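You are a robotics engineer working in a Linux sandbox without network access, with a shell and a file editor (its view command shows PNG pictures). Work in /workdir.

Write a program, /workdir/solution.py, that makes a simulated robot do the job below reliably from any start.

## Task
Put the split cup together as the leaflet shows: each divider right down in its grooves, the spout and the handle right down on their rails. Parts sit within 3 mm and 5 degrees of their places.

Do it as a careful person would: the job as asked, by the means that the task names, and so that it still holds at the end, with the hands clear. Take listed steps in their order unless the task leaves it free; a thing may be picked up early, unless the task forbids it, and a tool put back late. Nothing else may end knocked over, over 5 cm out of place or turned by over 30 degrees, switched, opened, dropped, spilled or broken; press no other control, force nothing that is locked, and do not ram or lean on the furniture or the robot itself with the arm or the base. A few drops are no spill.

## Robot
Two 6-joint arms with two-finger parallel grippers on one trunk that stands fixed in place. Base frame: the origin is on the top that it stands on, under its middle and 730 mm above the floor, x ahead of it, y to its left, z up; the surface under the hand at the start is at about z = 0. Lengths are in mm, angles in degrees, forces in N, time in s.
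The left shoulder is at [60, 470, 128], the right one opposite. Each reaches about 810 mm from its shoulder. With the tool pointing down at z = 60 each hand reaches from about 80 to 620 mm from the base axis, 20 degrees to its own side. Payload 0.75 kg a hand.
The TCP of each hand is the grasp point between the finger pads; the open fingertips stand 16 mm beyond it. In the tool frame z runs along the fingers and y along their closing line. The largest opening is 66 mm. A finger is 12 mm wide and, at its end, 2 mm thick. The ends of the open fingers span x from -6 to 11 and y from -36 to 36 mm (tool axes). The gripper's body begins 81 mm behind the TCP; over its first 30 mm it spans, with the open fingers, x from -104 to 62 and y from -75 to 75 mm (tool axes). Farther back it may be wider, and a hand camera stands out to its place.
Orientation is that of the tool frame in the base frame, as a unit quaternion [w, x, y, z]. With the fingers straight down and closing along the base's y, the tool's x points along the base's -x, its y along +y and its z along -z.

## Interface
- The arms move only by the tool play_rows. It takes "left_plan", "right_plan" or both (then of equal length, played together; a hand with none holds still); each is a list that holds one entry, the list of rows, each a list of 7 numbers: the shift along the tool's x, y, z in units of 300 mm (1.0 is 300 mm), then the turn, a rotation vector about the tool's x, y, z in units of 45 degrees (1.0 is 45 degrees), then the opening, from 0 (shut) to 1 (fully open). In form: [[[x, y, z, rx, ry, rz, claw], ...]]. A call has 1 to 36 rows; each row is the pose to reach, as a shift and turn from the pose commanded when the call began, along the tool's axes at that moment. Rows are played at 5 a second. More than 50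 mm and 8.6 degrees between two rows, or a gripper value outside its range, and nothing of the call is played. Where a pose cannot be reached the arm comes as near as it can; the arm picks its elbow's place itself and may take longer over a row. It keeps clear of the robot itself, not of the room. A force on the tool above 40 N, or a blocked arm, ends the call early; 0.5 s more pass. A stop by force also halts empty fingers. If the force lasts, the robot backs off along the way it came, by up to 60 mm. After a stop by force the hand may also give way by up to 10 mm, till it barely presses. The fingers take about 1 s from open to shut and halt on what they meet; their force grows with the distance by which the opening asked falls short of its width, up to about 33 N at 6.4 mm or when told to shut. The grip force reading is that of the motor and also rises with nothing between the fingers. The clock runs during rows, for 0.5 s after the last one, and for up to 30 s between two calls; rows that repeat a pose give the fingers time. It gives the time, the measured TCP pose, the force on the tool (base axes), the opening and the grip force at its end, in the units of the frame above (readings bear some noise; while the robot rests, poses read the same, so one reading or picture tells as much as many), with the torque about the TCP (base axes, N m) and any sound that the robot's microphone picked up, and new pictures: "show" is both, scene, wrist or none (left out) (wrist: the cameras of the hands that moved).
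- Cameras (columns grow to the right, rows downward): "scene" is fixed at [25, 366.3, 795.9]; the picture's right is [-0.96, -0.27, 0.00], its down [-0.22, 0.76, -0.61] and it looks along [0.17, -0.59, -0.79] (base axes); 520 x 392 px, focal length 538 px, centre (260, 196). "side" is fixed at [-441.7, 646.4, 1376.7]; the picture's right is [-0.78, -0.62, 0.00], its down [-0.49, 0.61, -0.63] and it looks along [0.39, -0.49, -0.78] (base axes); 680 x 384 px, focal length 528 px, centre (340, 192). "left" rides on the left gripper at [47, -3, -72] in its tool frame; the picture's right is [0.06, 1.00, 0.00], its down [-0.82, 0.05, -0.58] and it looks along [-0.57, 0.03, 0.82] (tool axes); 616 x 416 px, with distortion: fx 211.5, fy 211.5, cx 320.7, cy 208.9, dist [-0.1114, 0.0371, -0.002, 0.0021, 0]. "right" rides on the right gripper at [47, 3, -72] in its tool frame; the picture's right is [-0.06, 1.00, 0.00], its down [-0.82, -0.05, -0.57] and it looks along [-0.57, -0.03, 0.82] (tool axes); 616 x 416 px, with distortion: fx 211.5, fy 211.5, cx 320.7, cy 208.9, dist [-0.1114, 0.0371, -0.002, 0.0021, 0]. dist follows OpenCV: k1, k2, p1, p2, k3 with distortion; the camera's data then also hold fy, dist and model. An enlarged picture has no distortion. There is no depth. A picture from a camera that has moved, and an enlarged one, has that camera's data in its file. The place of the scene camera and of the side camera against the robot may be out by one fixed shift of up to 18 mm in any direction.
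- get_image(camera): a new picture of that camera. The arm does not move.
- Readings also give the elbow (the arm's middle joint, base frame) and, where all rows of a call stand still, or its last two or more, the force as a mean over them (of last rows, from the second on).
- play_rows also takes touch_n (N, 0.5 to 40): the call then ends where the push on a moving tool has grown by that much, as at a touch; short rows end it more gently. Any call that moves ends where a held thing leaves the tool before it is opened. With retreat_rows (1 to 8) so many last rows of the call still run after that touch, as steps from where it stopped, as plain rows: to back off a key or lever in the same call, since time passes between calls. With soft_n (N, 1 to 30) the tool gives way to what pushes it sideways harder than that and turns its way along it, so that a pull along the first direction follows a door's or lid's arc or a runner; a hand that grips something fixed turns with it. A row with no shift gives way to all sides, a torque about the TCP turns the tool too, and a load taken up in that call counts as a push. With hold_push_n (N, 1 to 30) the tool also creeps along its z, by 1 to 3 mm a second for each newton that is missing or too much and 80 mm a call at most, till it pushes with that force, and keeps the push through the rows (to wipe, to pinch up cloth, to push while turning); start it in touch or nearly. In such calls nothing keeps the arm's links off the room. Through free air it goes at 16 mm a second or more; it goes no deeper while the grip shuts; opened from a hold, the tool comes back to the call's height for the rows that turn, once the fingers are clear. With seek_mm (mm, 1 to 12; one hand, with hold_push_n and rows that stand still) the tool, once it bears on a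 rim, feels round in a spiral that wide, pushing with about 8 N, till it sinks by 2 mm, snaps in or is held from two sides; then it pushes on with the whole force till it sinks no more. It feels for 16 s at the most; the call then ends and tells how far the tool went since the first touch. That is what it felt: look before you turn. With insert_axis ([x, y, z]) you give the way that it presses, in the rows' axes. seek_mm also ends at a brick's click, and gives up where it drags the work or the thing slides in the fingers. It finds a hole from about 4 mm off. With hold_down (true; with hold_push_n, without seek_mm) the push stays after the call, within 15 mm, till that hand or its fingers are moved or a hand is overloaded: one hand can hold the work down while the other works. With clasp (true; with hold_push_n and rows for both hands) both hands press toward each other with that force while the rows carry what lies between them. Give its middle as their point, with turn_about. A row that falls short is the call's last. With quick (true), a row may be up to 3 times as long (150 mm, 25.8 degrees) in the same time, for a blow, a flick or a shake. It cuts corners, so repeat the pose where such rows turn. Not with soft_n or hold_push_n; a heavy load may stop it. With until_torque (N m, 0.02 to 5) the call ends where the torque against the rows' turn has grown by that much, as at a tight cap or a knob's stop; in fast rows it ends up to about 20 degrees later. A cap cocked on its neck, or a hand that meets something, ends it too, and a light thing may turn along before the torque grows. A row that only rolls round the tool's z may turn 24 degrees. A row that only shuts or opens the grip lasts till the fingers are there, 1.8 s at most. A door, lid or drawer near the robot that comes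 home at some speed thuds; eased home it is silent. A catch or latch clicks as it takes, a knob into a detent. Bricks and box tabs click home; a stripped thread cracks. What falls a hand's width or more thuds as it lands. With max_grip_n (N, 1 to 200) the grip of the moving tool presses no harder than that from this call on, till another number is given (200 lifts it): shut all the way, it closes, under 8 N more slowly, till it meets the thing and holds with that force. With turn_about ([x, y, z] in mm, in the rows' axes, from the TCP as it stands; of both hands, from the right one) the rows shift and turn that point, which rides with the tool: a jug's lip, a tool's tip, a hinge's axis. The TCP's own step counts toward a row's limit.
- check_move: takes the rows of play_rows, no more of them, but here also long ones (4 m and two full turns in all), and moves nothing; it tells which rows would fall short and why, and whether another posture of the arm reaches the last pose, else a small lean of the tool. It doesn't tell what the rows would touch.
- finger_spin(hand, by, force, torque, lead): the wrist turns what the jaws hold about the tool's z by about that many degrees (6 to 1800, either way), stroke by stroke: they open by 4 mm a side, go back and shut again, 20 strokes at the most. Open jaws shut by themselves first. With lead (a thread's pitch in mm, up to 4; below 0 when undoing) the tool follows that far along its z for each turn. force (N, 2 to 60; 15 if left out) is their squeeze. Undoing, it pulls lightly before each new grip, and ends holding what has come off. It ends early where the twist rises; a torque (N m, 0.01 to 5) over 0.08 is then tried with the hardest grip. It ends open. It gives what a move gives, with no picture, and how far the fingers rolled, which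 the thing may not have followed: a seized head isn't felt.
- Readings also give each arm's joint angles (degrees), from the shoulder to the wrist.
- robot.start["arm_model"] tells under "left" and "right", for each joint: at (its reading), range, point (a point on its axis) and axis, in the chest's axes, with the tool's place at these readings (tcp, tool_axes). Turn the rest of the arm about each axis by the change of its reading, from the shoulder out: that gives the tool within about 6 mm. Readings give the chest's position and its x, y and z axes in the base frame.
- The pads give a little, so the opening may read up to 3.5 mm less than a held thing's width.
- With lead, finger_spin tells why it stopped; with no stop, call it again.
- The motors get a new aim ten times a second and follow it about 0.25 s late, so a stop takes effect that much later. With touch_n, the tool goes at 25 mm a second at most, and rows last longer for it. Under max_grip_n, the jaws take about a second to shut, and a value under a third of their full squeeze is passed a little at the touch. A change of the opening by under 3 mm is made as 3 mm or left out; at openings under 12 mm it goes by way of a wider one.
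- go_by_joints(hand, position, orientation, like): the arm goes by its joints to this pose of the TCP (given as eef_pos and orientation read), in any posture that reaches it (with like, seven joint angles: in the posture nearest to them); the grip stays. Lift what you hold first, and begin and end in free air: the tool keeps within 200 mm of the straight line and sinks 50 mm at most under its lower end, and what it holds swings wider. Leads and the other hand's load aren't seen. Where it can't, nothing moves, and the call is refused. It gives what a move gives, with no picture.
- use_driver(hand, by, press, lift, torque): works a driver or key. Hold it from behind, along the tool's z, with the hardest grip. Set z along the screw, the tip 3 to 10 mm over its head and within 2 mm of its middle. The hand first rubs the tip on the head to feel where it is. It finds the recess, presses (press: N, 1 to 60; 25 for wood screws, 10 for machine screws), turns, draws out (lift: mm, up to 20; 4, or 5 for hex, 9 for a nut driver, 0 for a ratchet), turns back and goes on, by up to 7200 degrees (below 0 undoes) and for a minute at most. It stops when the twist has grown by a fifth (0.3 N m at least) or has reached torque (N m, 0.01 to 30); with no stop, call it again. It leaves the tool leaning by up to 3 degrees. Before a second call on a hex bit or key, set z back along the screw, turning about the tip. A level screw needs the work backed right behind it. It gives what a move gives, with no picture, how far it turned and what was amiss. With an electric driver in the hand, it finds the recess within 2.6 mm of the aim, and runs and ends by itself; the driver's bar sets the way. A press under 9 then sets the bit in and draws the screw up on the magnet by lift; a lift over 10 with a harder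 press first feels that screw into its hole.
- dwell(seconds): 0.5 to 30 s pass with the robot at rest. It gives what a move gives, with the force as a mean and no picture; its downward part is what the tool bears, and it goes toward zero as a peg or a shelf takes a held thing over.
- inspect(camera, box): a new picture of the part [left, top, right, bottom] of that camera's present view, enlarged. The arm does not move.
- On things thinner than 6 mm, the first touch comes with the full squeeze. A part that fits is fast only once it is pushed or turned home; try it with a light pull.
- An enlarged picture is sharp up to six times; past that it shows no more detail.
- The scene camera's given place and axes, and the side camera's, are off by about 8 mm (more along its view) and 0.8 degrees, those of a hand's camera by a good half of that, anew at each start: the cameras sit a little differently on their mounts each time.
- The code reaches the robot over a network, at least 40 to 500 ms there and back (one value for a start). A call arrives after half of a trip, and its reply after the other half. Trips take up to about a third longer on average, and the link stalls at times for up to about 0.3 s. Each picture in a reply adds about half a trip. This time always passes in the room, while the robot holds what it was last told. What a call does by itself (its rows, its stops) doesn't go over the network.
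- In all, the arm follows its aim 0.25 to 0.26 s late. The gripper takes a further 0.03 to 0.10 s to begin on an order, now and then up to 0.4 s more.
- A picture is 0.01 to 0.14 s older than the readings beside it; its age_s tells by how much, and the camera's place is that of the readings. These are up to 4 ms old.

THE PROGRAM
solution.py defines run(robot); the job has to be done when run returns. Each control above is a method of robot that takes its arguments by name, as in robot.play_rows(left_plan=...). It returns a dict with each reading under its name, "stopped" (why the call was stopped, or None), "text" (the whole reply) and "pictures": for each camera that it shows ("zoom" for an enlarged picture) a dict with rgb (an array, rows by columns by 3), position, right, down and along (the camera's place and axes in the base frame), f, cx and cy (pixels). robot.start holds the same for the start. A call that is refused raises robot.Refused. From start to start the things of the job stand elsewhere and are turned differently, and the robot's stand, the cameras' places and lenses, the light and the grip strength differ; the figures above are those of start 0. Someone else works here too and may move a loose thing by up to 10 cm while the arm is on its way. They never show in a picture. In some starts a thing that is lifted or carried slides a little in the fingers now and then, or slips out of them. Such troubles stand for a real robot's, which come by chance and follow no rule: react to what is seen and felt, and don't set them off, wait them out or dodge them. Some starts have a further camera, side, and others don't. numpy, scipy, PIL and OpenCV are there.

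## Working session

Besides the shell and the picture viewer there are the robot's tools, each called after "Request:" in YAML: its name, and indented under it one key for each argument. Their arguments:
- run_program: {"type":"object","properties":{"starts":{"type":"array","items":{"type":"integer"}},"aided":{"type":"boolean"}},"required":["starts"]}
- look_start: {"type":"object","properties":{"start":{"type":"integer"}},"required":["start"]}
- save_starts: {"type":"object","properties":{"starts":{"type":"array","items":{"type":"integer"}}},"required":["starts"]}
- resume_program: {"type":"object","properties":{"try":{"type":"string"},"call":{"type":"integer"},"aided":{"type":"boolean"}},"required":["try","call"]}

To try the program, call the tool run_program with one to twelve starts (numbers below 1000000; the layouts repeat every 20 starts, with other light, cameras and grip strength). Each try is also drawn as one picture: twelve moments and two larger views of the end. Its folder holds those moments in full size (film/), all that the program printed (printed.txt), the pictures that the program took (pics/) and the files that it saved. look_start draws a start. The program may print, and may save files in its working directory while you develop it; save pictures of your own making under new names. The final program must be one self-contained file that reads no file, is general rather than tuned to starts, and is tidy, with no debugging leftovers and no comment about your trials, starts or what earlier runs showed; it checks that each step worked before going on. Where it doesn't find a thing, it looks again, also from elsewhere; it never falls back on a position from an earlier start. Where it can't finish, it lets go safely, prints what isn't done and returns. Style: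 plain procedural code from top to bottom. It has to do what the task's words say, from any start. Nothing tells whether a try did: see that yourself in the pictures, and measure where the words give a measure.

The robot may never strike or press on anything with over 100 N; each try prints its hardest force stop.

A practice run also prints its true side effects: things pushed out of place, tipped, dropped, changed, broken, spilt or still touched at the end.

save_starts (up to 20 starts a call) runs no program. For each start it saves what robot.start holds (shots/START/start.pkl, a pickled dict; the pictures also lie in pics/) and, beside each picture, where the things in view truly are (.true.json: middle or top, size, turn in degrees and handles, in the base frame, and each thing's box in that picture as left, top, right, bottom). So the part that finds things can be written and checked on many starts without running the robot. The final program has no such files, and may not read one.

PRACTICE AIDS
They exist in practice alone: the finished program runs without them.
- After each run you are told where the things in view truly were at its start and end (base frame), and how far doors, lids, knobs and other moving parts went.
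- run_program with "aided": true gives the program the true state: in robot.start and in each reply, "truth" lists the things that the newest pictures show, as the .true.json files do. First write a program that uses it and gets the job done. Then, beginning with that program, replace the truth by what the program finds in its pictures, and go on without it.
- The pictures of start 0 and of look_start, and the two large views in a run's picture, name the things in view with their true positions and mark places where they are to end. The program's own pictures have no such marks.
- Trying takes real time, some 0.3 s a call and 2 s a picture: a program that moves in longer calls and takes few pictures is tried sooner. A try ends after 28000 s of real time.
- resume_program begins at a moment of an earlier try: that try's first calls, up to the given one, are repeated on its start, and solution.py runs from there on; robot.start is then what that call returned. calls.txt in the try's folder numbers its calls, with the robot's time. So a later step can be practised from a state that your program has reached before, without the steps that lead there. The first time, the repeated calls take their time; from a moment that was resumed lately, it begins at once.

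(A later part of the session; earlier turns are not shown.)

```bash
cd /workdir && cat src/00_head.py src/10_geometry.py src/15_kit.py
```

```text
"""Puts the split cup together in the leaflet's order: wide, medium and narrow dividers, spout, handle.

The shapes of the parts are fitted to the edges in enlarged pictures. The cup serves to calibrate both
arms. Each part is measured in the fingers, steered in, let go, pressed down if need be, and checked.
Lengths are in mm and angles in degrees; a pose is a 4 x 4 matrix in the base frame.
"""
import itertools
import pickle, time, traceback  #dbg

import cv2
import numpy as np
from numpy.linalg import inv, norm
from scipy.optimize import least_squares
from scipy.spatial import ConvexHull
from scipy.spatial.transform import Rotation

UP = np.array([0.0, 0.0, 1.0])
CHANCE = np.random.default_rng(0)


# ---------------------------------------------------------------- frames

def frame(place=(0, 0, 0), axes=np.eye(3)):
    pose = np.eye(4)
    pose[:3, :3], pose[:3, 3] = axes, place
    return pose


def shift(x, y, z):
    return frame((x, y, z))


def turn(axis, degrees):
    i, j = {"x": (1, 2), "y": (2, 0), "z": (0, 1)}[axis]
    pose = np.eye(4)
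    pose[i, i] = pose[j, j] = np.cos(np.radians(degrees))
    pose[j, i] = np.sin(np.radians(degrees))
    pose[i, j] = -pose[j, i]
    return pose


def carry(pose, points):
    return np.asarray(points, float) @ pose[:3, :3].T + pose[:3, 3]


def unit(vectors):
    return vectors / (norm(vectors, axis=-1, keepdims=True) + 1e-12)


def twist(steps, centre):
    """Motions from rows of (shift in mm, rotation vector in degrees about centre)."""
    steps = np.asarray(steps, float)
    poses = np.tile(np.eye(4), steps.shape[:-1] + (1, 1))
    poses[..., :3, :3] = Rotation.from_rotvec(steps[..., 3:], degrees=True).as_matrix()
    poses[..., :3, 3] = steps[..., :3] + centre - (poses[..., :3, :3] @ np.asarray(centre, float)[..., None])[..., 0]
    return poses


def offset(pose, goal, point=(0, 0, 0)):
    """The shift of a point of the pose, and the turn, that lead to the goal."""
    spin = Rotation.from_matrix(goal[:3, :3] @ pose[:3, :3].T).as_rotvec(degrees=True)
    return np.r_[carry(goal, point) - carry(pose, point), spin]


def heading(pose):
    return np.degrees(np.arctan2(pose[1, 0], pose[0, 0]))


# ---------------------------------------------------------------- shapes

def slab(x0, x1, y0, y1, z):
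    return [[x, y, z] for x in (x0, x1) for y in (y0, y1)]


def box(x0, x1, y0, y1, z0, z1):
    return slab(x0, x1, y0, y1, z0) + slab(x0, x1, y0, y1, z1)


def plate(half_outline, half_thickness):
    return [[s * x, y, z] for x, z in half_outline for s in (-1, 1) for y in (-half_thickness, half_thickness)]


def depth_outside(planes, points):
    """For each point, how far it lies outside the nearest of some convex solids (below 0: inside)."""
    heights = points @ planes[..., :3].reshape(-1, 3).T + planes[..., 3].ravel()
    return heights.reshape(len(points), *planes.shape[:2]).max(2).min(1)


def shape(solids, plain=(), rings=(), spacing=2.0):
    """A union of convex solids: their planes, and points along the edges that a picture can show.

    Plain solids only hide and block. A ring (radius, height, outward sign) is an edge of a bright rim.
    """
    planes, edges, cloud = [], [], []
    lumps = [np.array(solid, float) for solid in list(solids) + list(plain)]
    for number, corners in enumerate(lumps):
        hull = ConvexHull(corners)
        faces = hull.equations[np.unique(hull.equations.round(2), axis=0, return_index=True)[1]]
        planes.append(faces)
        cloud.extend(corners[hull.vertices])
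        for i, k in itertools.product(range(len(hull.simplices)), range(3)):
            j = hull.neighbors[i, k]
            one, other = hull.equations[i, :3], hull.equations[j, :3]
            a, b = corners[np.delete(hull.simplices[i], k)]
            length = norm(b - a)
            if j < i or one @ other > 0.995 or length < 1.2:
                continue
            count = max(1, round(length / (spacing if length < 15 * spacing else 2 * spacing)))
            for part in (np.arange(count) + 0.5) / count:
                cloud.append(a + part * (b - a))
                if number < len(solids):
                    edges.append([cloud[-1], unit(b - a), one, other, np.zeros(3)])
    most = max(len(faces) for faces in planes)
    planes = np.array([np.resize(faces, (most, 4)) for faces in planes])
    edges = np.array(edges).reshape(-1, 5, 3)
    for one, other in ((2, 3), (3, 2)):
        inward = edges[:, other] - edges[:, one] * (edges[:, one] * edges[:, other]).sum(1, keepdims=True)
        edges = edges[depth_outside(planes, edges[:, 0] + 0.15 * edges[:, one] - 0.05 * inward) > 0]
    for (radius, height, sign), angle in itertools.product(rings, np.radians(np.arange(0, 360, 2.5))):
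        out = np.array([np.cos(angle), np.sin(angle), 0])
        edges = np.vstack([edges, [[radius * out + height * UP, np.cross(UP, out), UP, sign * out, -sign * out]]])
    cloud = np.array(cloud)
    low, high = cloud.min(0), cloud.max(0)
    return {"lumps": lumps, "planes": planes, "edges": edges, "cloud": cloud, "low": low, "high": high,
            "middle": (low + high) / 2, "radius": norm(high - low) / 2}


def gap(one, other, far=40):
    """About how far apart two placed shapes, each a (shape, pose), are; at most far."""
    least = norm(carry(one[1], one[0]["middle"]) - carry(other[1], other[0]["middle"])) - one[0]["radius"] - other[0]["radius"]
    if least > far:
        return far
    least, between = far, inv(other[1]) @ one[1]
    for form, points in ((other[0], carry(between, one[0]["cloud"])), (one[0], carry(inv(between), other[0]["cloud"]))):
        points = points[np.maximum(form["low"] - points, points - form["high"]).max(1) < least]
        if len(points):
            least = min(least, depth_outside(form["planes"], points).min())
    return least


def clearance(ones, others, far=40):
    for one, other in itertools.product(ones, others):
        far = gap(one, other, far)
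        if far < -5:
            break
    return far


def prism(radius, z0, z1):
    return [[radius * np.cos(a), radius * np.sin(a), z] for a in np.radians(np.arange(0, 360, 15)) for z in (z0, z1)]


def cup_shape():
    """Origin under the middle of the cup; the grooves run along y, and the spout's rail is at +y."""
    solids = []
    for (groove, inner), side, end in itertools.product(
            ((0, 35.9), (13, 33.3), (-13, 33.3), (26, 25.3), (-26, 25.3)), (-1, 1), (-1, 1)):
        outer = np.sqrt(42.5 ** 2 - (groove + 3.2 * side) ** 2)
        solids.append([[groove + side * x, end * y, z] for y in (inner, outer)
                       for x, z in ((1.8, 3), (4.4, 3), (1.8, 75), (3.7, 79), (4.4, 79))])
    for end, half, stop, top in ((1, 5.5, 50, 74), (-1, 8, 18, 66)):
        solids.append(box(-half, half, 48.5 * end, 52.5 * end, stop, top - 4)
                      + slab(2 - half, half - 2, 49.7 * end, 51.3 * end, top))
        solids.append(box(-3, 3, 43 * end, 49.5 * end, stop, top - 4) + slab(-1.5, 1.5, 43 * end, 49.5 * end, top))
        solids.append(box(-9, 9, 42.5 * end, 56 * end, 0, stop))
    wall = [[[r * np.cos(a), r * np.sin(a), z] for r in (41.1, 44) for a in np.radians([at, at + 15]) for z in (0, 79.9)]
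            for at in range(0, 360, 15)]
    nest = [box(45 * s, 55 * s, -20, 20, 0, 12) for s in (-1, 1)] + [box(-20, 20, 46 * s, 66 * s, 0, 12) for s in (-1, 1)]
    return shape(solids, wall + nest, rings=((44, 80, 1), (40.9, 80, -1)))


def divider_shape(width):
    """Origin in the middle of the lower edge; the plate lies in x and z."""
    half = width / 2
    return shape([plate([(half - 2, 0), (half, 3), (half, 75)], 1.5), plate([(13, 70), (13, 89), (9, 93)], 1.5)])


def channel(slot, height):
    """The T-slot that slides on a rail; origin under the middle of the slot, the cup's side at -x."""
    solids = [box(2.5, 5.5, -slot - 3, slot + 3, 0, height)]
    for s in (-1, 1):
        solids += [box(-5.5, 5.5, s * slot, s * (slot + 3), 0, height), box(-5.5, -2.5, s * 3.5, s * (slot + 3), 0, height)]
    return solids


def spout_shape():
    walls = [box(-5.5, -5.5, 16 * s, 18.6 * s, 27, 40) + box(19.5, 19.5, 6 * s, 8.6 * s, 27, 34) for s in (-1, 1)]
    floor = box(-5.5, -5.5, -18.6, 18.6, 27, 30) + box(19.5, 19.5, -8.6, 8.6, 27, 30)
    return shape(channel(5.9, 28) + walls + [floor], spacing=1.5)


def handle_shape():
    loop = [box(4.5, 39.9, -7.9, 7.9, 0, 7.7), box(4.5, 39.9, -7.9, 7.9, 44.3, 52), box(30, 39.9, -7.9, 7.9, 7, 45)]
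    return shape(channel(8.5, 52) + loop, spacing=1.5)



CUP = cup_shape()
CUP_OUTSIDE = shape([prism(44.3, 0, 80), box(-5.5, 5.5, 43, 52.5, 50, 74), box(-9, 9, 43, 56, 0, 50), box(-8, 8, -52.5, -43, 18, 66),
                     box(-9, 9, -56, -43, 0, 18), box(-55, 55, -20, 20, 0, 12), box(-20, 20, -66, 66, 0, 12)], spacing=3)
BOARD_TOP = 11.0
BOARD = shape([box(-105, 145, -280, 280, -BOARD_TOP, 0)], spacing=3)
STAND = shape([box(-24, 24, -8, 8, 0, 24)], spacing=4)
TABLE = shape([box(-200, 900, -900, 900, -200, 0)], spacing=200)
LEAFLET = shape([slab(0, 3, -210, 210, 4) + slab(148, 151, -210, 210, 262)], spacing=5)
POLE = shape([prism(46, 0, 75), slab(-28, 28, -25, 25, 70) + slab(-215, -160, -25, 25, 620)], spacing=12)

FINGERS = {side: shape([slab(-3.5, 8, 0, 2 * side, 17) + slab(-21, 18, 3 * side, 23 * side, -25)
                        + slab(-31, 31, 4.5 * side, 28 * side, -45) + slab(-23, 23, 7 * side, 27 * side, -70)]) for side in (-1, 1)}
PALM = shape([box(-25, 25, -76, 76, -101, -68), box(25, 62, -11, 11, -92, -67), box(-110, -25, -23, 23, -137, -88),
              box(-45, 28, -36, 36, -220, -101)], spacing=10)
FOREARM = shape([box(-32, 32, -40, 40, -35, 325)], spacing=12)
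UPPER_ARM = shape([box(-75, 35, -40, 40, 0, 335)], spacing=15)


# ---------------------------------------------------------------- the parts, in the leaflet's order

def grip(centre, closing, width, cost=0):
    """A place to take a part: the middle between the fingers and their closing line, in the part's frame."""
    closing = np.array(closing, float)
    return {"frame": frame(centre, np.c_[np.cross(closing, -UP), closing, -UP]), "width": width, "cost": cost}


def new_part(name, form, colour, seat, entry, twins, grips):
    """seat: its place on the cup. entry: how far above that it meets its groove or rail. twins: its symmetries."""
    return {"name": name, "form": form, "colour": colour, "seat": seat, "entry": entry, "twins": [np.eye(4)] + twins,
            "grips": grips, "pose": None, "seated": False}


def new_divider(size, colour, width, groove):
    return new_part(size + " divider", divider_shape(width), colour, shift(groove, 0, 3) @ turn("z", 90), 77, [turn("z", 180)],
                    [grip((0, 0, 87), (0, 1, 0), 3), grip((0, 0, 84), (1, 0, 0), 26, 30)])


PARTS = [new_divider("wide", "teal", 81, 0),
         new_divider("medium", "yellow", 75.7, 13), new_divider("medium", "yellow", 75.7, -13),
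         new_divider("narrow", "red", 59.8, 26), new_divider("narrow", "red", 59.8, -26),
         new_part("spout", spout_shape(), "blue", shift(0, 50.5, 50) @ turn("z", 90), 24, [],
                  [grip((-3.5, 0, 34), (0, 1, 0), 37.2), grip((0, 0, 16), (0, 1, 0), 17.8), grip((7, 0, 30), (1, 0, 0), 25, 15),
                   grip((0, 0, 14), (1, 0, 0), 11, 10)]),
         new_part("handle", handle_shape(), "black", shift(0, -50.5, 18) @ turn("z", -90), 48, [shift(0, 0, 52) @ turn("x", 180)],
                  [grip((1, 0, 44), (0, 1, 0), 23), grip((22, 0, 48), (0, 1, 0), 15.8, 8), grip((17.2, 0, 47), (1, 0, 0), 45.4, 15),
                   grip((35, 0, 30), (1, 0, 0), 9.9, 15)])]
```

```bash
cd /workdir && cat src/20_vision.py src/30_arm.py
```

```text
# ---------------------------------------------------------------- fitting shapes to pictures

def view_of(picture, pose):
    """A picture without distortion, taken from this pose."""
    tone = cv2.GaussianBlur(np.log(picture["rgb"].astype(np.float32) + 20), (0, 0), 0.8)
    return {"rgb": picture["rgb"], "tone": tone, "f": picture["f"], "pose": pose, "maps": {}, "screens": [],
            "centre": np.array([picture["cx"], picture["cy"]]) - 0.5}


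def pixels(view, points):
    local = (points - view["pose"][:3, 3]) @ view["pose"][:3, :3]
    return local[..., :2] / np.maximum(local[..., 2:], 1) * view["f"] + view["centre"]


def within(view, spots):
    return ((spots > 3) & (spots < np.array(view["rgb"].shape[1::-1]) - 4)).all(-1)


def read_map(picture, spots):
    spots = np.clip(spots, -9, 9999).astype(np.float32)
    return cv2.remap(picture, spots[..., 0], spots[..., 1], cv2.INTER_LINEAR)


def hidden(screens, eye, points):
    """Which points lie behind any of the screens, a list of (shape, pose)."""
    covered = np.zeros(len(points), bool)
    for form, pose in screens:
        back = inv(pose)
        start, planes = carry(back, eye), form["planes"]
        rays = carry(back, points) - start
        slopes = (rays @ planes[..., :3].reshape(-1, 3).T).reshape(len(rays), *planes.shape[:2]) + 1e-9
        cuts = -(planes[..., :3] @ start + planes[..., 3] + 0.02) / slopes
        enter, leave = np.where(slopes < 0, cuts, 0).max(2), np.where(slopes > 0, cuts, 1).min(2)
        covered |= ((enter < leave) & (enter < 1 - 0.5 / norm(rays, axis=1, keepdims=True))).any(1)
    return covered


def edges_in_view(form, pose, view):
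    edges = form["edges"]
    eye = view["pose"][:3, 3]
    towards = unit(carry(inv(pose), eye) - edges[:, 0])
    edges = edges[((towards[:, None] * edges[:, 2:4]).sum(2).max(1) > 0.02) & (abs((towards * edges[:, 1]).sum(1)) < 0.97)]
    return edges[~hidden([(form, pose)] + view["screens"], eye, carry(pose, edges[:, 0]))]


def edge_map(view, blur):
    """The picture's edges as a blurred field of doubled directions."""
    if blur not in view["maps"]:
        dx, dy = (cv2.Sobel(view["tone"], -1, *order) / 8 for order in ((1, 0), (0, 1)))
        xx, yy, xy = (dx * dx).mean(2), (dy * dy).mean(2), (dx * dy).mean(2)
        field = np.dstack([yy - xx, -2 * xy]) / (xx + yy + 0.03 ** 2)[..., None]
        view["maps"][blur] = cv2.GaussianBlur(field, (0, 0), blur)
    return view["maps"][blur]


def edge_scores(edges, poses, view, blur):
    """For many poses at once: how well these edges lie on edges of the picture."""
    edges = edges[::len(edges) // 150 + 1]
    axes = poses[:, :3, :3].transpose(0, 2, 1)
    points = edges[:, 0] @ axes + poses[:, None, :3, 3]
    spots = pixels(view, points)
    run = unit(pixels(view, points + edges[:, 1] @ axes) - spots)
    field = read_map(edge_map(view, blur), spots)
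    return (field[..., 0] * (run[..., 0] ** 2 - run[..., 1] ** 2) + 2 * field[..., 1] * run[..., 0] * run[..., 1]).mean(1)


def find_edges(view, spots, across, bright, reach):
    """Looks across each expected edge; gives the distance to the likeliest real edge and its weight."""
    steps = np.arange(-reach - 2, reach + 3)
    line = spots[:, None] + steps[:, None] * across[:, None]
    profile = sum(read_map(view["tone"], line + k * across[:, None, ::-1] * [1, -1]) for k in (-2, 0, 2)) / 3
    slope = (profile[:, 2:] - profile[:, :-2]) / 2
    size = np.sqrt((slope ** 2).mean(2))
    before, here, after = size[:, :-2], size[:, 1:-1], size[:, 2:]
    peak = (here >= before) & (here > after) & (here > 0.012) & (slope[:, 1:-1].sum(2) * bright[:, None] >= 0)
    distance = steps[2:-2] + peak * 0.5 * (before - after) / np.minimum(before - 2 * here + after, -1e-9)
    best = np.arange(len(spots)), (peak * np.minimum(here, 0.1) ** 0.7 * np.exp(-1.4 * (distance / reach) ** 2)).argmax(1)
    return distance[best], np.minimum(here[best] / 0.05, 1) * peak[best]


def refine(form, pose, views, doubt, reaches, shown=None):
    """Moves the pose till the shape's edges lie on the pictures' edges. doubt: mm and degrees on each world axis.

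    Gives the pose and the share of the expected edge points that were found.
    """
    shown = shown or [edges_in_view(form, pose, view) for view in views]
    start, found, expected = pose, 0, 0
    for reach in reaches:
        centre = carry(pose, form["middle"])
        stiffness = np.diag(1 / np.square(doubt, dtype=float))
        pull = stiffness @ offset(pose, start, form["middle"])
        found = expected = 0
        for view, edges in zip(views, shown):
            edges = edges[within(view, pixels(view, carry(pose, edges[:, 0])))]
            if len(edges) == 0:
                continue
            points = carry(pose, edges[:, 0])
            spots = pixels(view, points)
            across = unit(pixels(view, points + 0.1 * edges[:, 1] @ pose[:3, :3].T) - spots)[:, ::-1] * [-1, 1]
            slope = np.stack([((pixels(view, points + 0.01 * axis) - spots) * across).sum(1) * 100 for axis in np.eye(3)], 1)
            distance, weight = find_edges(view, spots, across, (slope * (edges[:, 4] @ pose[:3, :3].T)).sum(1), reach)
            found, expected = found + ((abs(distance) < 1.2) & (weight > 0)).sum(), expected + len(edges)
            rows = np.c_[slope, np.radians(np.cross(points - centre, slope))]
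            weighted = rows.T * weight / (1 + (4 * distance / reach) ** 2)
            stiffness, pull = stiffness + weighted @ rows, pull + weighted @ distance
        pose = twist(np.linalg.solve(stiffness, pull), centre) @ pose
    return pose, found / max(expected, 40)


def scatter(pose, doubt, centre, count):
    steps = CHANCE.normal(size=(count, 6)) * doubt
    steps[0] = 0
    return twist(steps, centre) @ pose


def fit(form, guesses, views, doubt, blurs=(4, 2), tries=8, lead=None):
    """The best pose near some guesses of like turn: they are sifted, bred and refined. lead: the edges to sift by."""
    shown = [edges_in_view(form, guesses[0], view) for view in views]
    sift = [(edges if lead is None else lead, view) for edges, view in zip(shown, views) if len(edges)]
    if not sift:
        return guesses[0], 0
    middle = sift[0][0][:, 0].mean(0)
    size = norm(sift[0][0][:, 0] - middle, axis=1).mean()
    per_pixel = min(norm(view["pose"][:3, 3] - carry(guesses[0], middle)) / view["f"] for view in views)
    poses = guesses
    for blur in np.repeat(blurs, 2):
        scores = sum(edge_scores(edges, poses, view, blur) for edges, view in sift)
        step = np.minimum(doubt, 0.6 * blur * per_pixel * np.repeat([1, np.degrees(1 / size)], 3))
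        best = poses[np.argsort(-scores)[:40]]
        poses = np.concatenate([scatter(pose, step, carry(pose, middle), 20) for pose in best])
    starts = [guesses[0]] + list(best[::len(best) // tries + 1])
    pose = max((refine(form, pose, views, doubt, (8, 6, 5, 4, 3), shown) for pose in starts), key=lambda result: result[1])[0]
    return refine(form, pose, views, doubt, (5, 4, 3, 3, 3))


# ---------------------------------------------------------------- the arms

LOW = np.array([-170, -88, 14, -110, 16, -168])
HIGH = np.array([170, 76, 158, 110, 120, 168])
SAG = np.array([0, 0.16, 0.15, 0.9, 0.5, 0])                 # degrees a joint gives for each N m
STICK = np.array([0.23, 0.55, 0.35, 0.12, 0.1, 0.2])         # degrees a joint trails its order


def chain(arm, angles, true=True):
    """The frames of the six joints and of the tool."""
    pose, frames = frame(arm["shoulder"] + true * arm["errors"][6:9]), []
    for axis, angle, length in zip("zyyzyz", angles, arm["links"]):
        frames.append(pose @ turn(axis, angle))
        pose = frames[-1] @ shift(0, 0, length)
    return frames + [pose]


def angles_for(arm, pose, true=True):
    """The joint angles that give this tool pose, or None where the arm is too short."""
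    upper, fore, hand = arm["links"][[1, 2, 5]]
    wrist = carry(pose, (0, 0, -hand)) - arm["shoulder"] - true * arm["errors"][6:9]
    cosine = (wrist @ wrist - upper ** 2 - fore ** 2) / (2 * upper * fore)
    if abs(cosine) >= 1:
        return None
    bend = np.arccos(cosine)
    lean = np.arctan2(norm(wrist[:2]), wrist[2]) - np.arctan2(fore * np.sin(bend), upper + fore * cosine)
    waist, lean, bend = np.degrees([np.arctan2(wrist[1], wrist[0]), lean, bend])
    rest = (turn("z", waist) @ turn("y", lean + bend))[:3, :3].T @ pose[:3, :3]
    roll, pitch, spin = np.arctan2(rest[1, 2], rest[0, 2]), np.arccos(min(rest[2, 2], 1)), np.arctan2(rest[2, 1], -rest[2, 0])
    return np.r_[waist, lean, bend, np.degrees([roll, pitch, spin])]


def leeway(arm, angles):
    """How many degrees the joints are from the ends of their ranges."""
    return min((angles - arm["errors"][:6] - LOW).min(), (HIGH - angles + arm["errors"][:6]).min())


def reach(arm, pose):
    """The true joint angles for a pose that lies within the joints' ranges, else None."""
    angles = angles_for(arm, pose)
    return angles if angles is not None and leeway(arm, angles) > 0 else None


def jacobian(frames, point):
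    """How a point and the tool move for one degree of each joint."""
    axes = np.array([pose[:3, "xyz".index(axis)] for pose, axis in zip(frames, "zyyzyz")])
    levers = point - np.array([pose[:3, 3] for pose in frames[:6]])
    return np.c_[np.radians(np.cross(axes, levers)), axes].T


def sag(arm, angles):
    """How far the joints sink under the arm's weight."""
    frames = chain(arm, angles, False)
    masses = ((1, 0.8, carry(frames[1], (0, 0, 150))), (2, 0.8, carry(frames[2], (0, 0, 150))),
              (5, 0.85, carry(frames[6], (-15, 0, -115))))
    return SAG * sum(np.degrees(jacobian(frames, place)[2]) * -9.81e-3 * mass * (np.arange(6) <= joint)
                     for joint, mass, place in masses)


def read_pose(reply, name):
    return frame(reply[name + "_eef_pos"], Rotation.from_quat(np.roll(reply[name + "_orientation"], -1)).as_matrix())


def take_readings(reply):
    """Joint angles of both arms, sharpened by the finer reading of the tool's place."""
    for arm in ARMS.values():
        name = arm["name"]
        side = -1 if name == "left" else 1
        angles = np.array(reply[name + "_joint angles"])[[0, 1, 3, 4, 5, 6]] * [side, 1, 1, side, 1, side] + [0, 11.3, -11.3, 0, 0, 0]
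        frames = chain(arm, angles, False)
        rows = jacobian(frames, frames[6][:3, 3])[:3]
        arm["read"] = angles + rows.T @ np.linalg.solve(rows @ rows.T + 4 * np.eye(3), reply[name + "_eef_pos"] - frames[6][:3, 3])
        arm["width"] = reply[name + "_gripper_width"]
        arm["force"] = np.array(reply[name + "_contact_force"])


def new_arm(start, name):
    points = np.array(start["arm_model"][name]["point"] + [start["arm_model"][name]["tcp"]])
    links = np.array([0, norm(points[3] - points[1]), norm(points[5] - points[3]), 0, 0, norm(points[7] - points[5])])
    return {"name": name, "shoulder": points[1] + start["chest position"], "links": links, "errors": np.zeros(15),
            "mount": inv(read_pose(start, name)) @ camera_pose(start["pictures"][name]), "sightings": [],
            "bias": np.zeros(6), "stick": STICK.copy(), "opening": 66.0, "load": None, "stopped": None}


def joints(arm):
    return arm["read"] + arm["errors"][:6]


def tool(arm):
    return chain(arm, joints(arm))[6]


def eye_in_tool(arm):
    return arm["mount"] @ twist(arm["errors"][9:], (0, 0, 0))


def follow(arm, path, opening=None, rest=0):
    """Plays a path of true joint angles, ordering ahead by the joints' sag and friction. False if it was stopped."""
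    arm["opening"] = arm["opening"] if opening is None else float(np.clip(opening, 0, 66))
    before = last = arm["read"]
    slack = arm["order"] - before + sag(arm, before)
    way, orders = np.zeros(6), []
    for angles in np.array(path) - arm["errors"][:6]:
        moving = abs(angles - last) > 0.02
        way = np.where(moving, np.sign(angles - last), way)
        slack = np.where(moving, arm["bias"] + way * arm["stick"], slack)
        last = np.where(moving, angles, last)
        order, earlier = last - sag(arm, last) + slack, orders[-1] if orders else arm["order"]
        step = offset(chain(arm, earlier, False)[6], chain(arm, order, False)[6])
        orders.extend(np.linspace(earlier, order, 2 + int(max(norm(step[:3]) / 45, norm(step[3:]) / 8)))[1:])
    orders += orders[-1:] * rest
    for first in range(0, len(orders), 36):
        back = inv(chain(arm, arm["order"], False)[6])
        rows = [[*(offset(np.eye(4), back @ chain(arm, order, False)[6]) / [300, 300, 300, 45, 45, 45]).tolist(),
                 arm["opening"] / 66] for order in orders[first:first + 36]]
        reply = ROBOT["is"].play_rows(**{arm["name"] + "_plan": [rows]})
        take_readings(reply)
        arm["order"] = orders[first:first + 36][-1]
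        MOVES.append((arm["name"], reply["t"], arm["order"], arm["read"], way, sag(arm, arm["read"]), arm["force"], arm["width"], last))  #dbg
        arm["stopped"] = reply["stopped"]
        if reply["stopped"] or "out of reach" in reply["text"]:
            log("STOPPED", reply["stopped"], [l for l in reply["text"].split("\n") if len(l) > 70])  #dbg
            arm["order"] = arm["read"] - sag(arm, arm["read"]) + arm["bias"]
            return False
    way = way * ((arm["read"] - before) * way > 0.08)
    surprise = np.clip((last - arm["read"]) * abs(way), -0.4, 0.4)
    arm["bias"] = np.clip(arm["bias"] + 0.2 * surprise, -STICK, STICK)
    arm["stick"] = np.clip(arm["stick"] + 0.1 * way * surprise, 0.5 * STICK, 1.5 * STICK)
    return True


def eased(start, end, count):
    return [start + (end - start) * (1 - np.cos(np.pi * k / count)) / 2 for k in range(1, count + 1)]


def swing(arm, start, end):
    """A path that is straight in the joints."""
    length = norm(chain(arm, end)[6][:3, 3] - chain(arm, start)[6][:3, 3])
    return eased(start, end, 2 + int(max(length / 25, abs(end - start).max() / 5)))


def line(arm, start, end, pace=15):
    """A path that is straight for the tool, or None where some of it is out of reach."""
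    step = offset(start, end)
    count = 1 + int(max(norm(step[:3]) / pace, norm(step[3:]) / 4) * np.pi / 2)
    path = [angles_for(arm, twist(part, start[:3, 3]) @ start) for part in eased(0 * step, step, count)]
    if any(angles is None for angles in path) or abs(np.diff(path, axis=0)).max(initial=0) > 40:
        return None
    return path


def move(arm, goal, opening=None, pace=15, rest=0):
    path = line(arm, tool(arm), goal, pace)
    return path is not None and follow(arm, path, opening, rest)


def set_fingers(arm, opening):
    rows = 2 + int(abs(opening - arm["width"]) / 13)
    return follow(arm, [joints(arm)] * rows, opening)


def settle(arm, goal, point=(0, 0, 0), near=0.5, tries=14):
    """Small steps till a point of the tool is over its goal. The joints stick and jump, so it may take several."""
    weights = np.array([1, 1, 0.4, 1.5, 1.5, 1.0])
    for count in range(tries):
        frames, allowed = chain(arm, joints(arm)), near * (1 + count / 10)
        error = offset(frames[6], goal, point)
        if norm(error[:2]) < allowed and abs(error[2]) < 0.9 + allowed and norm(error[3:]) < 0.4 + 0.6 * allowed:
            log("    settled", count, error)  #dbg
            return True
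        rows, step = jacobian(frames, carry(frames[6], point)) * weights[:, None], np.ones(6)
        for least in (0, np.array([0.08, 0.12, 0.15, 0.04, 0.04, 0.15])):
            free = rows * (abs(step) > least)
            step = np.linalg.solve(free.T @ free + 0.05 * np.eye(6), free.T @ (error * weights))
        if not follow(arm, [joints(arm) + step * (1 if abs(step).max() > 0.6 else 0.75)] * 2):
            break
    log("    not settled", error)  #dbg
    return False


def calibrate(arm):
    """Joint offsets, the base's shift and the camera's mount, from the places where the camera was found to be."""
    def misfit(errors):
        trial = dict(arm, errors=errors)
        gaps = [offset(chain(trial, read + errors[:6])[6] @ eye_in_tool(trial), seen) for read, seen in arm["sightings"]]
        gaps = np.array(gaps) / [0.5, 0.5, 0.5, 0.15, 0.15, 0.15]
        return np.r_[np.ravel(gaps / (1 + (gaps ** 2).sum(1, keepdims=True) / 40) ** 0.25), errors / ERROR_SIZES]

    arm["errors"] = least_squares(misfit, arm["errors"], max_nfev=12).x


ERROR_SIZES = np.array([1.2, 1.2, 1.5, 2.5, 3, 3, 25, 25, 8, 3, 3, 5, 0.5, 0.5, 0.5])
ARMS, ROBOT = {}, {}


def camera_pose(picture):
    return frame(picture["position"], Rotation.from_matrix(np.c_[picture["right"], picture["down"], picture["along"]]).as_matrix())


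MOVES, PICS, FITS = [], [], []  #dbg
def log(*a):  #dbg
    np.set_printoptions(precision=2, suppress=True, linewidth=200)  #dbg
    with open("log.txt", "a") as f: print(*a, file=f)  #dbg
```

```bash
cd /workdir && cat src/40_paths.py src/50_survey.py
```

```text
# ---------------------------------------------------------------- keeping clear, and looking

COVER_TOP = 110
ROOM = {"table": (TABLE, np.eye(4)), "pole": (POLE, np.eye(4))}


def fingers(pose, opening):
    return [(FINGERS[side], pose @ shift(0, side * opening / 2, 0)) for side in (-1, 1)]


def body(arm, angles, opening=None):
    """The arm's shapes at these angles: fingers, palm, links and what it holds."""
    frames = chain(arm, angles)
    load = [(arm["load"]["form"], frames[6] @ arm["grasp"])] if arm["load"] else []
    return (fingers(frames[6], arm["width"] if opening is None else opening)
            + [(PALM, frames[6]), (FOREARM, frames[2]), (UPPER_ARM, frames[1])] + load)


def other_arm(arm):
    return ARMS["left" if arm["name"] == "right" else "right"]


def lying_about(but=None):
    return [(part["form"], part["pose"]) for part in PARTS if part["pose"] is not None and part is not but]


def obstacles(arm):
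    """What an arm on its way keeps clear of; the cover lies over all that stands on the board."""
    return ([ROOM[name] for name in ("table", "pole", "cover", "leaflet") if name in ROOM]
            + [piece for piece in lying_about() if carry(piece[1], piece[0]["cloud"])[:, 2].max() > COVER_TOP]
            + body(other_arm(arm), joints(other_arm(arm))))


def margin(arm):
    return 15 if len(arm["sightings"]) > 2 else 30


def route(arm, goal):
    """The shortest clear way to these joint angles by a few raised postures, as a list of stops, or None."""
    things, start = obstacles(arm), joints(arm)
    least = min([margin(arm)] + [clearance(body(arm, angles), things) - 1 for angles in (start, goal)])
    raised = [angles - [0, lift, 0, 0, 0, 0] for angles in (start, goal, (start + goal) / 2) for lift in (10, 25, 45)]
    stops = [start, goal] + [angles for angles in raised if angles[1] > LOW[1]] + [resting(arm)]
    free = {}

    def clear(i, j):
        if (i, j) not in free:
            count = 3 + int((abs(stops[j] - stops[i]) * [10, 10, 8, 4, 5, 2]).sum() / 35)
            free[i, j] = all(clearance(body(arm, angles), things, least + 1) > least
                             for angles in np.linspace(stops[i], stops[j], count)[1:])
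        return free[i, j]

    ways = [(0, *between, 1) for count in range(4) for between in itertools.permutations(range(2, len(stops)), count)]
    for way in sorted(ways, key=lambda way: sum(abs(stops[i] - stops[j]).max() + 10 for i, j in zip(way, way[1:]))):
        if all(clear(i, j) for i, j in zip(way, way[1:])):
            return [stops[i] for i in way]
    return None


def travel(arm, goal):
    stops = route(arm, goal)
    return stops is not None and follow(arm, [angles for a, b in zip(stops, stops[1:]) for angles in swing(arm, a, b)], rest=2)


def resting(arm):
    return angles_for(arm, shift(270, 0.85 * arm["shoulder"][1], 300) @ turn("y", 180))


def park(arm):
    return abs(joints(arm) - resting(arm)).max() < 3 or travel(arm, resting(arm))


def direction(azimuth, elevation):
    return (turn("z", azimuth) @ turn("y", -elevation))[:3, 0]


OUTLOOKS = np.array([turn("z", azimuth) @ turn("y", -90 - elevation) @ turn("z", roll)
                     for elevation in range(15, 86, 10) for azimuth in range(0, 360, 15) for roll in range(0, 360, 30)])


def vantage(arm, points, wish, distance, back=None, but=None, avoid=(), lean=12):
    """Takes the hand's camera to a free place that shows these points, from near the direction wished for.

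    back: the way wished for the picture's top. but: a part that doesn't count as being in the way of the view.
    """
    target, offers = points.mean(0), []
    to_tool = turn("y", lean) @ shift(*-arm["mount"][:3, 3])
    for outlook in OUTLOOKS[-OUTLOOKS[:, :3, 2] @ wish > 0.35]:
        eye = target - distance * outlook[:3, 2]
        angles = reach(arm, frame(eye, outlook[:3, :3]) @ to_tool)
        if angles is not None:
            effort = 0.06 * abs(angles - joints(arm)).max() + (0 if back is None else 25 * norm(outlook[:3, 0] - back))
            offers.append((np.degrees(np.arccos(min(-outlook[:3, 2] @ wish, 1))) + effort, eye, angles))
    things, fair = obstacles(arm) + list(avoid), []
    screens = [ROOM[name] for name in ("cup", "pole") if name in ROOM] + lying_about(but)
    screens += body(other_arm(arm), joints(other_arm(arm)))[:5]
    for cost, eye, angles in sorted(offers, key=lambda offer: offer[0]):
        if len(fair) >= 60 or fair and cost > min(offer[0] for offer in fair) + 5:
            break
        if clearance(body(arm, angles), things) > margin(arm) + 5:
            fair.append((cost + 90 * hidden(screens, eye, points).mean(), angles))
    return any(travel(arm, angles) for _, angles in sorted(fair, key=lambda offer: offer[0])[:4])


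def snap(name, centre=None, radius=0):
    """An enlarged picture of a ball about this centre, or all that the camera sees. None if it is out of view."""
    lens = ROBOT["is"].start["pictures"][name]
    pose = tool(ARMS[name]) @ eye_in_tool(ARMS[name]) if name in ARMS else camera_pose(lens)
    middle = half = np.array(lens["rgb"].shape[1::-1]) / 2
    if centre is not None:
        local = carry(inv(pose), centre)
        rays = (local[:2] + radius * np.array([[1, 0], [-1, 0], [0, 1], [0, -1]])) / max(local[2], 1)
        square, (k1, k2) = (rays ** 2).sum(1, keepdims=True), lens.get("dist", [0, 0])[:2]
        spots = rays * (1 + k1 * square + k2 * square ** 2) * lens["f"] + [lens["cx"], lens["cy"]]
        if (abs(spots.mean(0) - middle) > half).any():
            return None
        half = half * np.clip((np.ptp(spots, axis=0) / half / 2).max(), 1 / 6, 1)
        middle = np.clip((spots.min(0) + spots.max(0)) / 2, half, 2 * middle - half)
    reply = ROBOT["is"].inspect(camera=name, box=np.r_[middle - half, middle + half].tolist())
    view = view_of(reply["pictures"]["zoom"], pose)
    view["camera"] = name
    view["robot"] = [piece for arm in ARMS.values() for piece in body(arm, joints(arm))[:2 if arm["name"] == name else 5]]
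    view["screens"] = list(view["robot"])
    PICS.append(dict(pic=reply["pictures"]["zoom"], pose=pose, cam=name, truth=reply.get("truth"), tag=ROBOT.get("tag"), robot=[p for _, p in view["robot"]], arms={n: dict(read=a["read"], q=joints(a), tool=tool(a), width=a["width"], errors=a["errors"]) for n, a in ARMS.items()}))  #dbg
    view["n"] = len(PICS) - 1  #dbg
    return view


# ---------------------------------------------------------------- the cup, and the arms' calibration

RIM = CUP["edges"][CUP["edges"][:, 0, 2] > 79.5]
WHITE = {}
SLIDE = np.array([1, 1, 0, 0, 0, 1]) + 1e-3


def cup_pose():
    return ROOM["cup"][1]


def peaks(poses, scores, count, apart):
    """The best few poses that lie apart from each other."""
    best = []
    while len(best) < count and scores.max() > -np.inf:
        best.append(poses[scores.argmax()])
        scores = np.where(norm(poses[:, :3, 3] - best[-1][:3, 3], axis=1) < apart, -np.inf, scores)
    return best


def cup_places(view):
    """Where the picture shows a bright ring of the rim's size."""
    poses = np.array([shift(x, y, BOARD_TOP) for x in range(90, 480, 4) for y in range(-300, 300, 4)])
    ring = RIM[::10, 0] * [1, 1, 0]
    ring = unit(ring[norm(ring, axis=1) > 42])
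    inner, rim, outer = (read_map(view["tone"], pixels(view, poses[:, None, :3, 3] + radius * ring + 80 * UP)).mean(2)
                         for radius in (35, 42.5, 50))
    scores = (np.clip(rim - inner, -0.3, 0.2) + np.clip(rim - outer, -0.3, 0.2)).mean(1)
    return peaks(poses, scores, 3, 40)


def fit_cup(view, guesses, doubt, turns, blurs=(12, 6, 3)):
    """The rim first, then the turn of the grooves."""
    pose = fit(CUP, guesses, [view], doubt, blurs, tries=3, lead=RIM)[0]
    return max((refine(CUP, pose @ turn("z", angle), [view], doubt, (8, 6, 5, 4, 3, 3)) for angle in turns),
               key=lambda result: result[1])


def find_cup():
    """The cup's pose by the first camera that shows it, or None."""
    for name in ROBOT["is"].start["pictures"]:
        if name in ARMS:
            follow(ARMS[name], swing(ARMS[name], joints(ARMS[name]), angles_for(ARMS[name], OVER_ALL)), rest=1)
        for place in cup_places(snap(name)):
            view = snap(name, carry(place, (0, 0, 45)), 90)
            if view:
                pose, share = fit_cup(view, scatter(place, 5 * SLIDE, place[:3, 3], 500), 10 * SLIDE, range(0, 360, 6))
                log("cup", name, pose[:3, 3], heading(pose), share)  #dbg
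                if share > 0.6:
                    WHITE[name] = whiteness(view, pose)
                    return shift(*pose[:2, 3], BOARD_TOP) @ turn("z", heading(pose))
        if name in ARMS:
            park(ARMS[name])
    return None


def whiteness(view, cup):
    """The colour of the cup's rim in this picture."""
    ring = unit(RIM[:, 0] * [1, 1, 0]) * 42.5 + 80 * UP
    return np.median(read_map(view["rgb"], pixels(view, carry(cup, ring))[None])[0], 0)


def sight_cup(arm):
    """Finds where the hand's camera truly is, by the cup, and calibrates the arm anew. Gives the picture, or None."""
    cup, known, doubt = cup_pose(), len(arm["sightings"]), [20, 20, 20, 6, 6, 6]
    pose = cup
    if not known:
        view = snap(arm["name"], carry(cup, (0, 0, 55)), 125)
        guesses = scatter(cup, [15, 15, 8, 4, 4, 4], view["pose"][:3, 3], 5000)
        rim = carry(fit(CUP, guesses, [view], doubt, blurs=(10, 5, 3), tries=3, lead=RIM)[0], 80 * UP)
        pose = frame(rim - 80 * UP, cup[:3, :3])
    view = snap(arm["name"], carry(pose, (0, 0, 55)), 80)
    if view is None:
        return None
    guesses = scatter(pose, [6, 6, 6, 3, 3, 1], carry(pose, 80 * UP), 3000)
    pose, share = fit_cup(view, guesses, doubt, range(-18, 19, 2) if known < 3 else range(-6, 7, 3))
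    seen = cup @ inv(pose) @ view["pose"]
    log("sight", arm["name"], view["n"], round(share, 2), offset(view["pose"], seen))  #dbg
    if share < 0.76:
        return None
    WHITE[arm["name"]] = whiteness(view, pose)
    view["pose"] = seen
    arm["sightings"].append((arm["read"], seen))
    calibrate(arm)
    return view


def calibrate_on_cup(arm):
    """Looks at the cup from several sides and with several turns of the wrist. Gives the pictures that served."""
    side, views = np.sign(arm["shoulder"][1]), []
    rim = carry(cup_pose(), RIM[::24, 0] + UP)
    for azimuth, elevation, back in ((110, 55, 180), (90, 45, 90), (55, 55, 0), (90, 80, -45), (145, 55, 225), (100, 70, 130),
                                     (70, 65, 180), (130, 70, 45), (100, 55, -90)):
        if len(views) < 6 and vantage(arm, rim, direction(side * azimuth, elevation), 200 if views else 230,
                                      direction(side * back, 0)):
            views += filter(None, [sight_cup(arm)])
    log("errors", arm["errors"])  #dbg
    return views


def place_cup(pose):
    """Enters the cup and its board. Till the leaflet is found, the hands stay out of the space behind the board."""
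    ROOM.update(cup=(CUP_OUTSIDE, pose), board=(BOARD, pose), cover=(COVER, pose), leaflet=(BEHIND, frame(pose[:3, 3])))


def move_cup(motion, views):
    """Corrects the cup's place, and with it the places of the cameras that saw it."""
    place_cup(motion @ cup_pose())
    for view in views:
        view["pose"] = motion @ view["pose"]
    for arm in ARMS.values():
        arm["sightings"] = [(read, motion @ seen) for read, seen in arm["sightings"]]
        if arm["sightings"]:
            calibrate(arm)


COVER = shape([box(-110, 200, -290, 290, -20, COVER_TOP - BOARD_TOP)], spacing=30)
BEHIND = shape([slab(150, 400, -400, 400, 0) + slab(290, 400, -400, 400, 270)], spacing=30)
OVER_ALL = shift(300, 0, 280) @ turn("y", 180)
```

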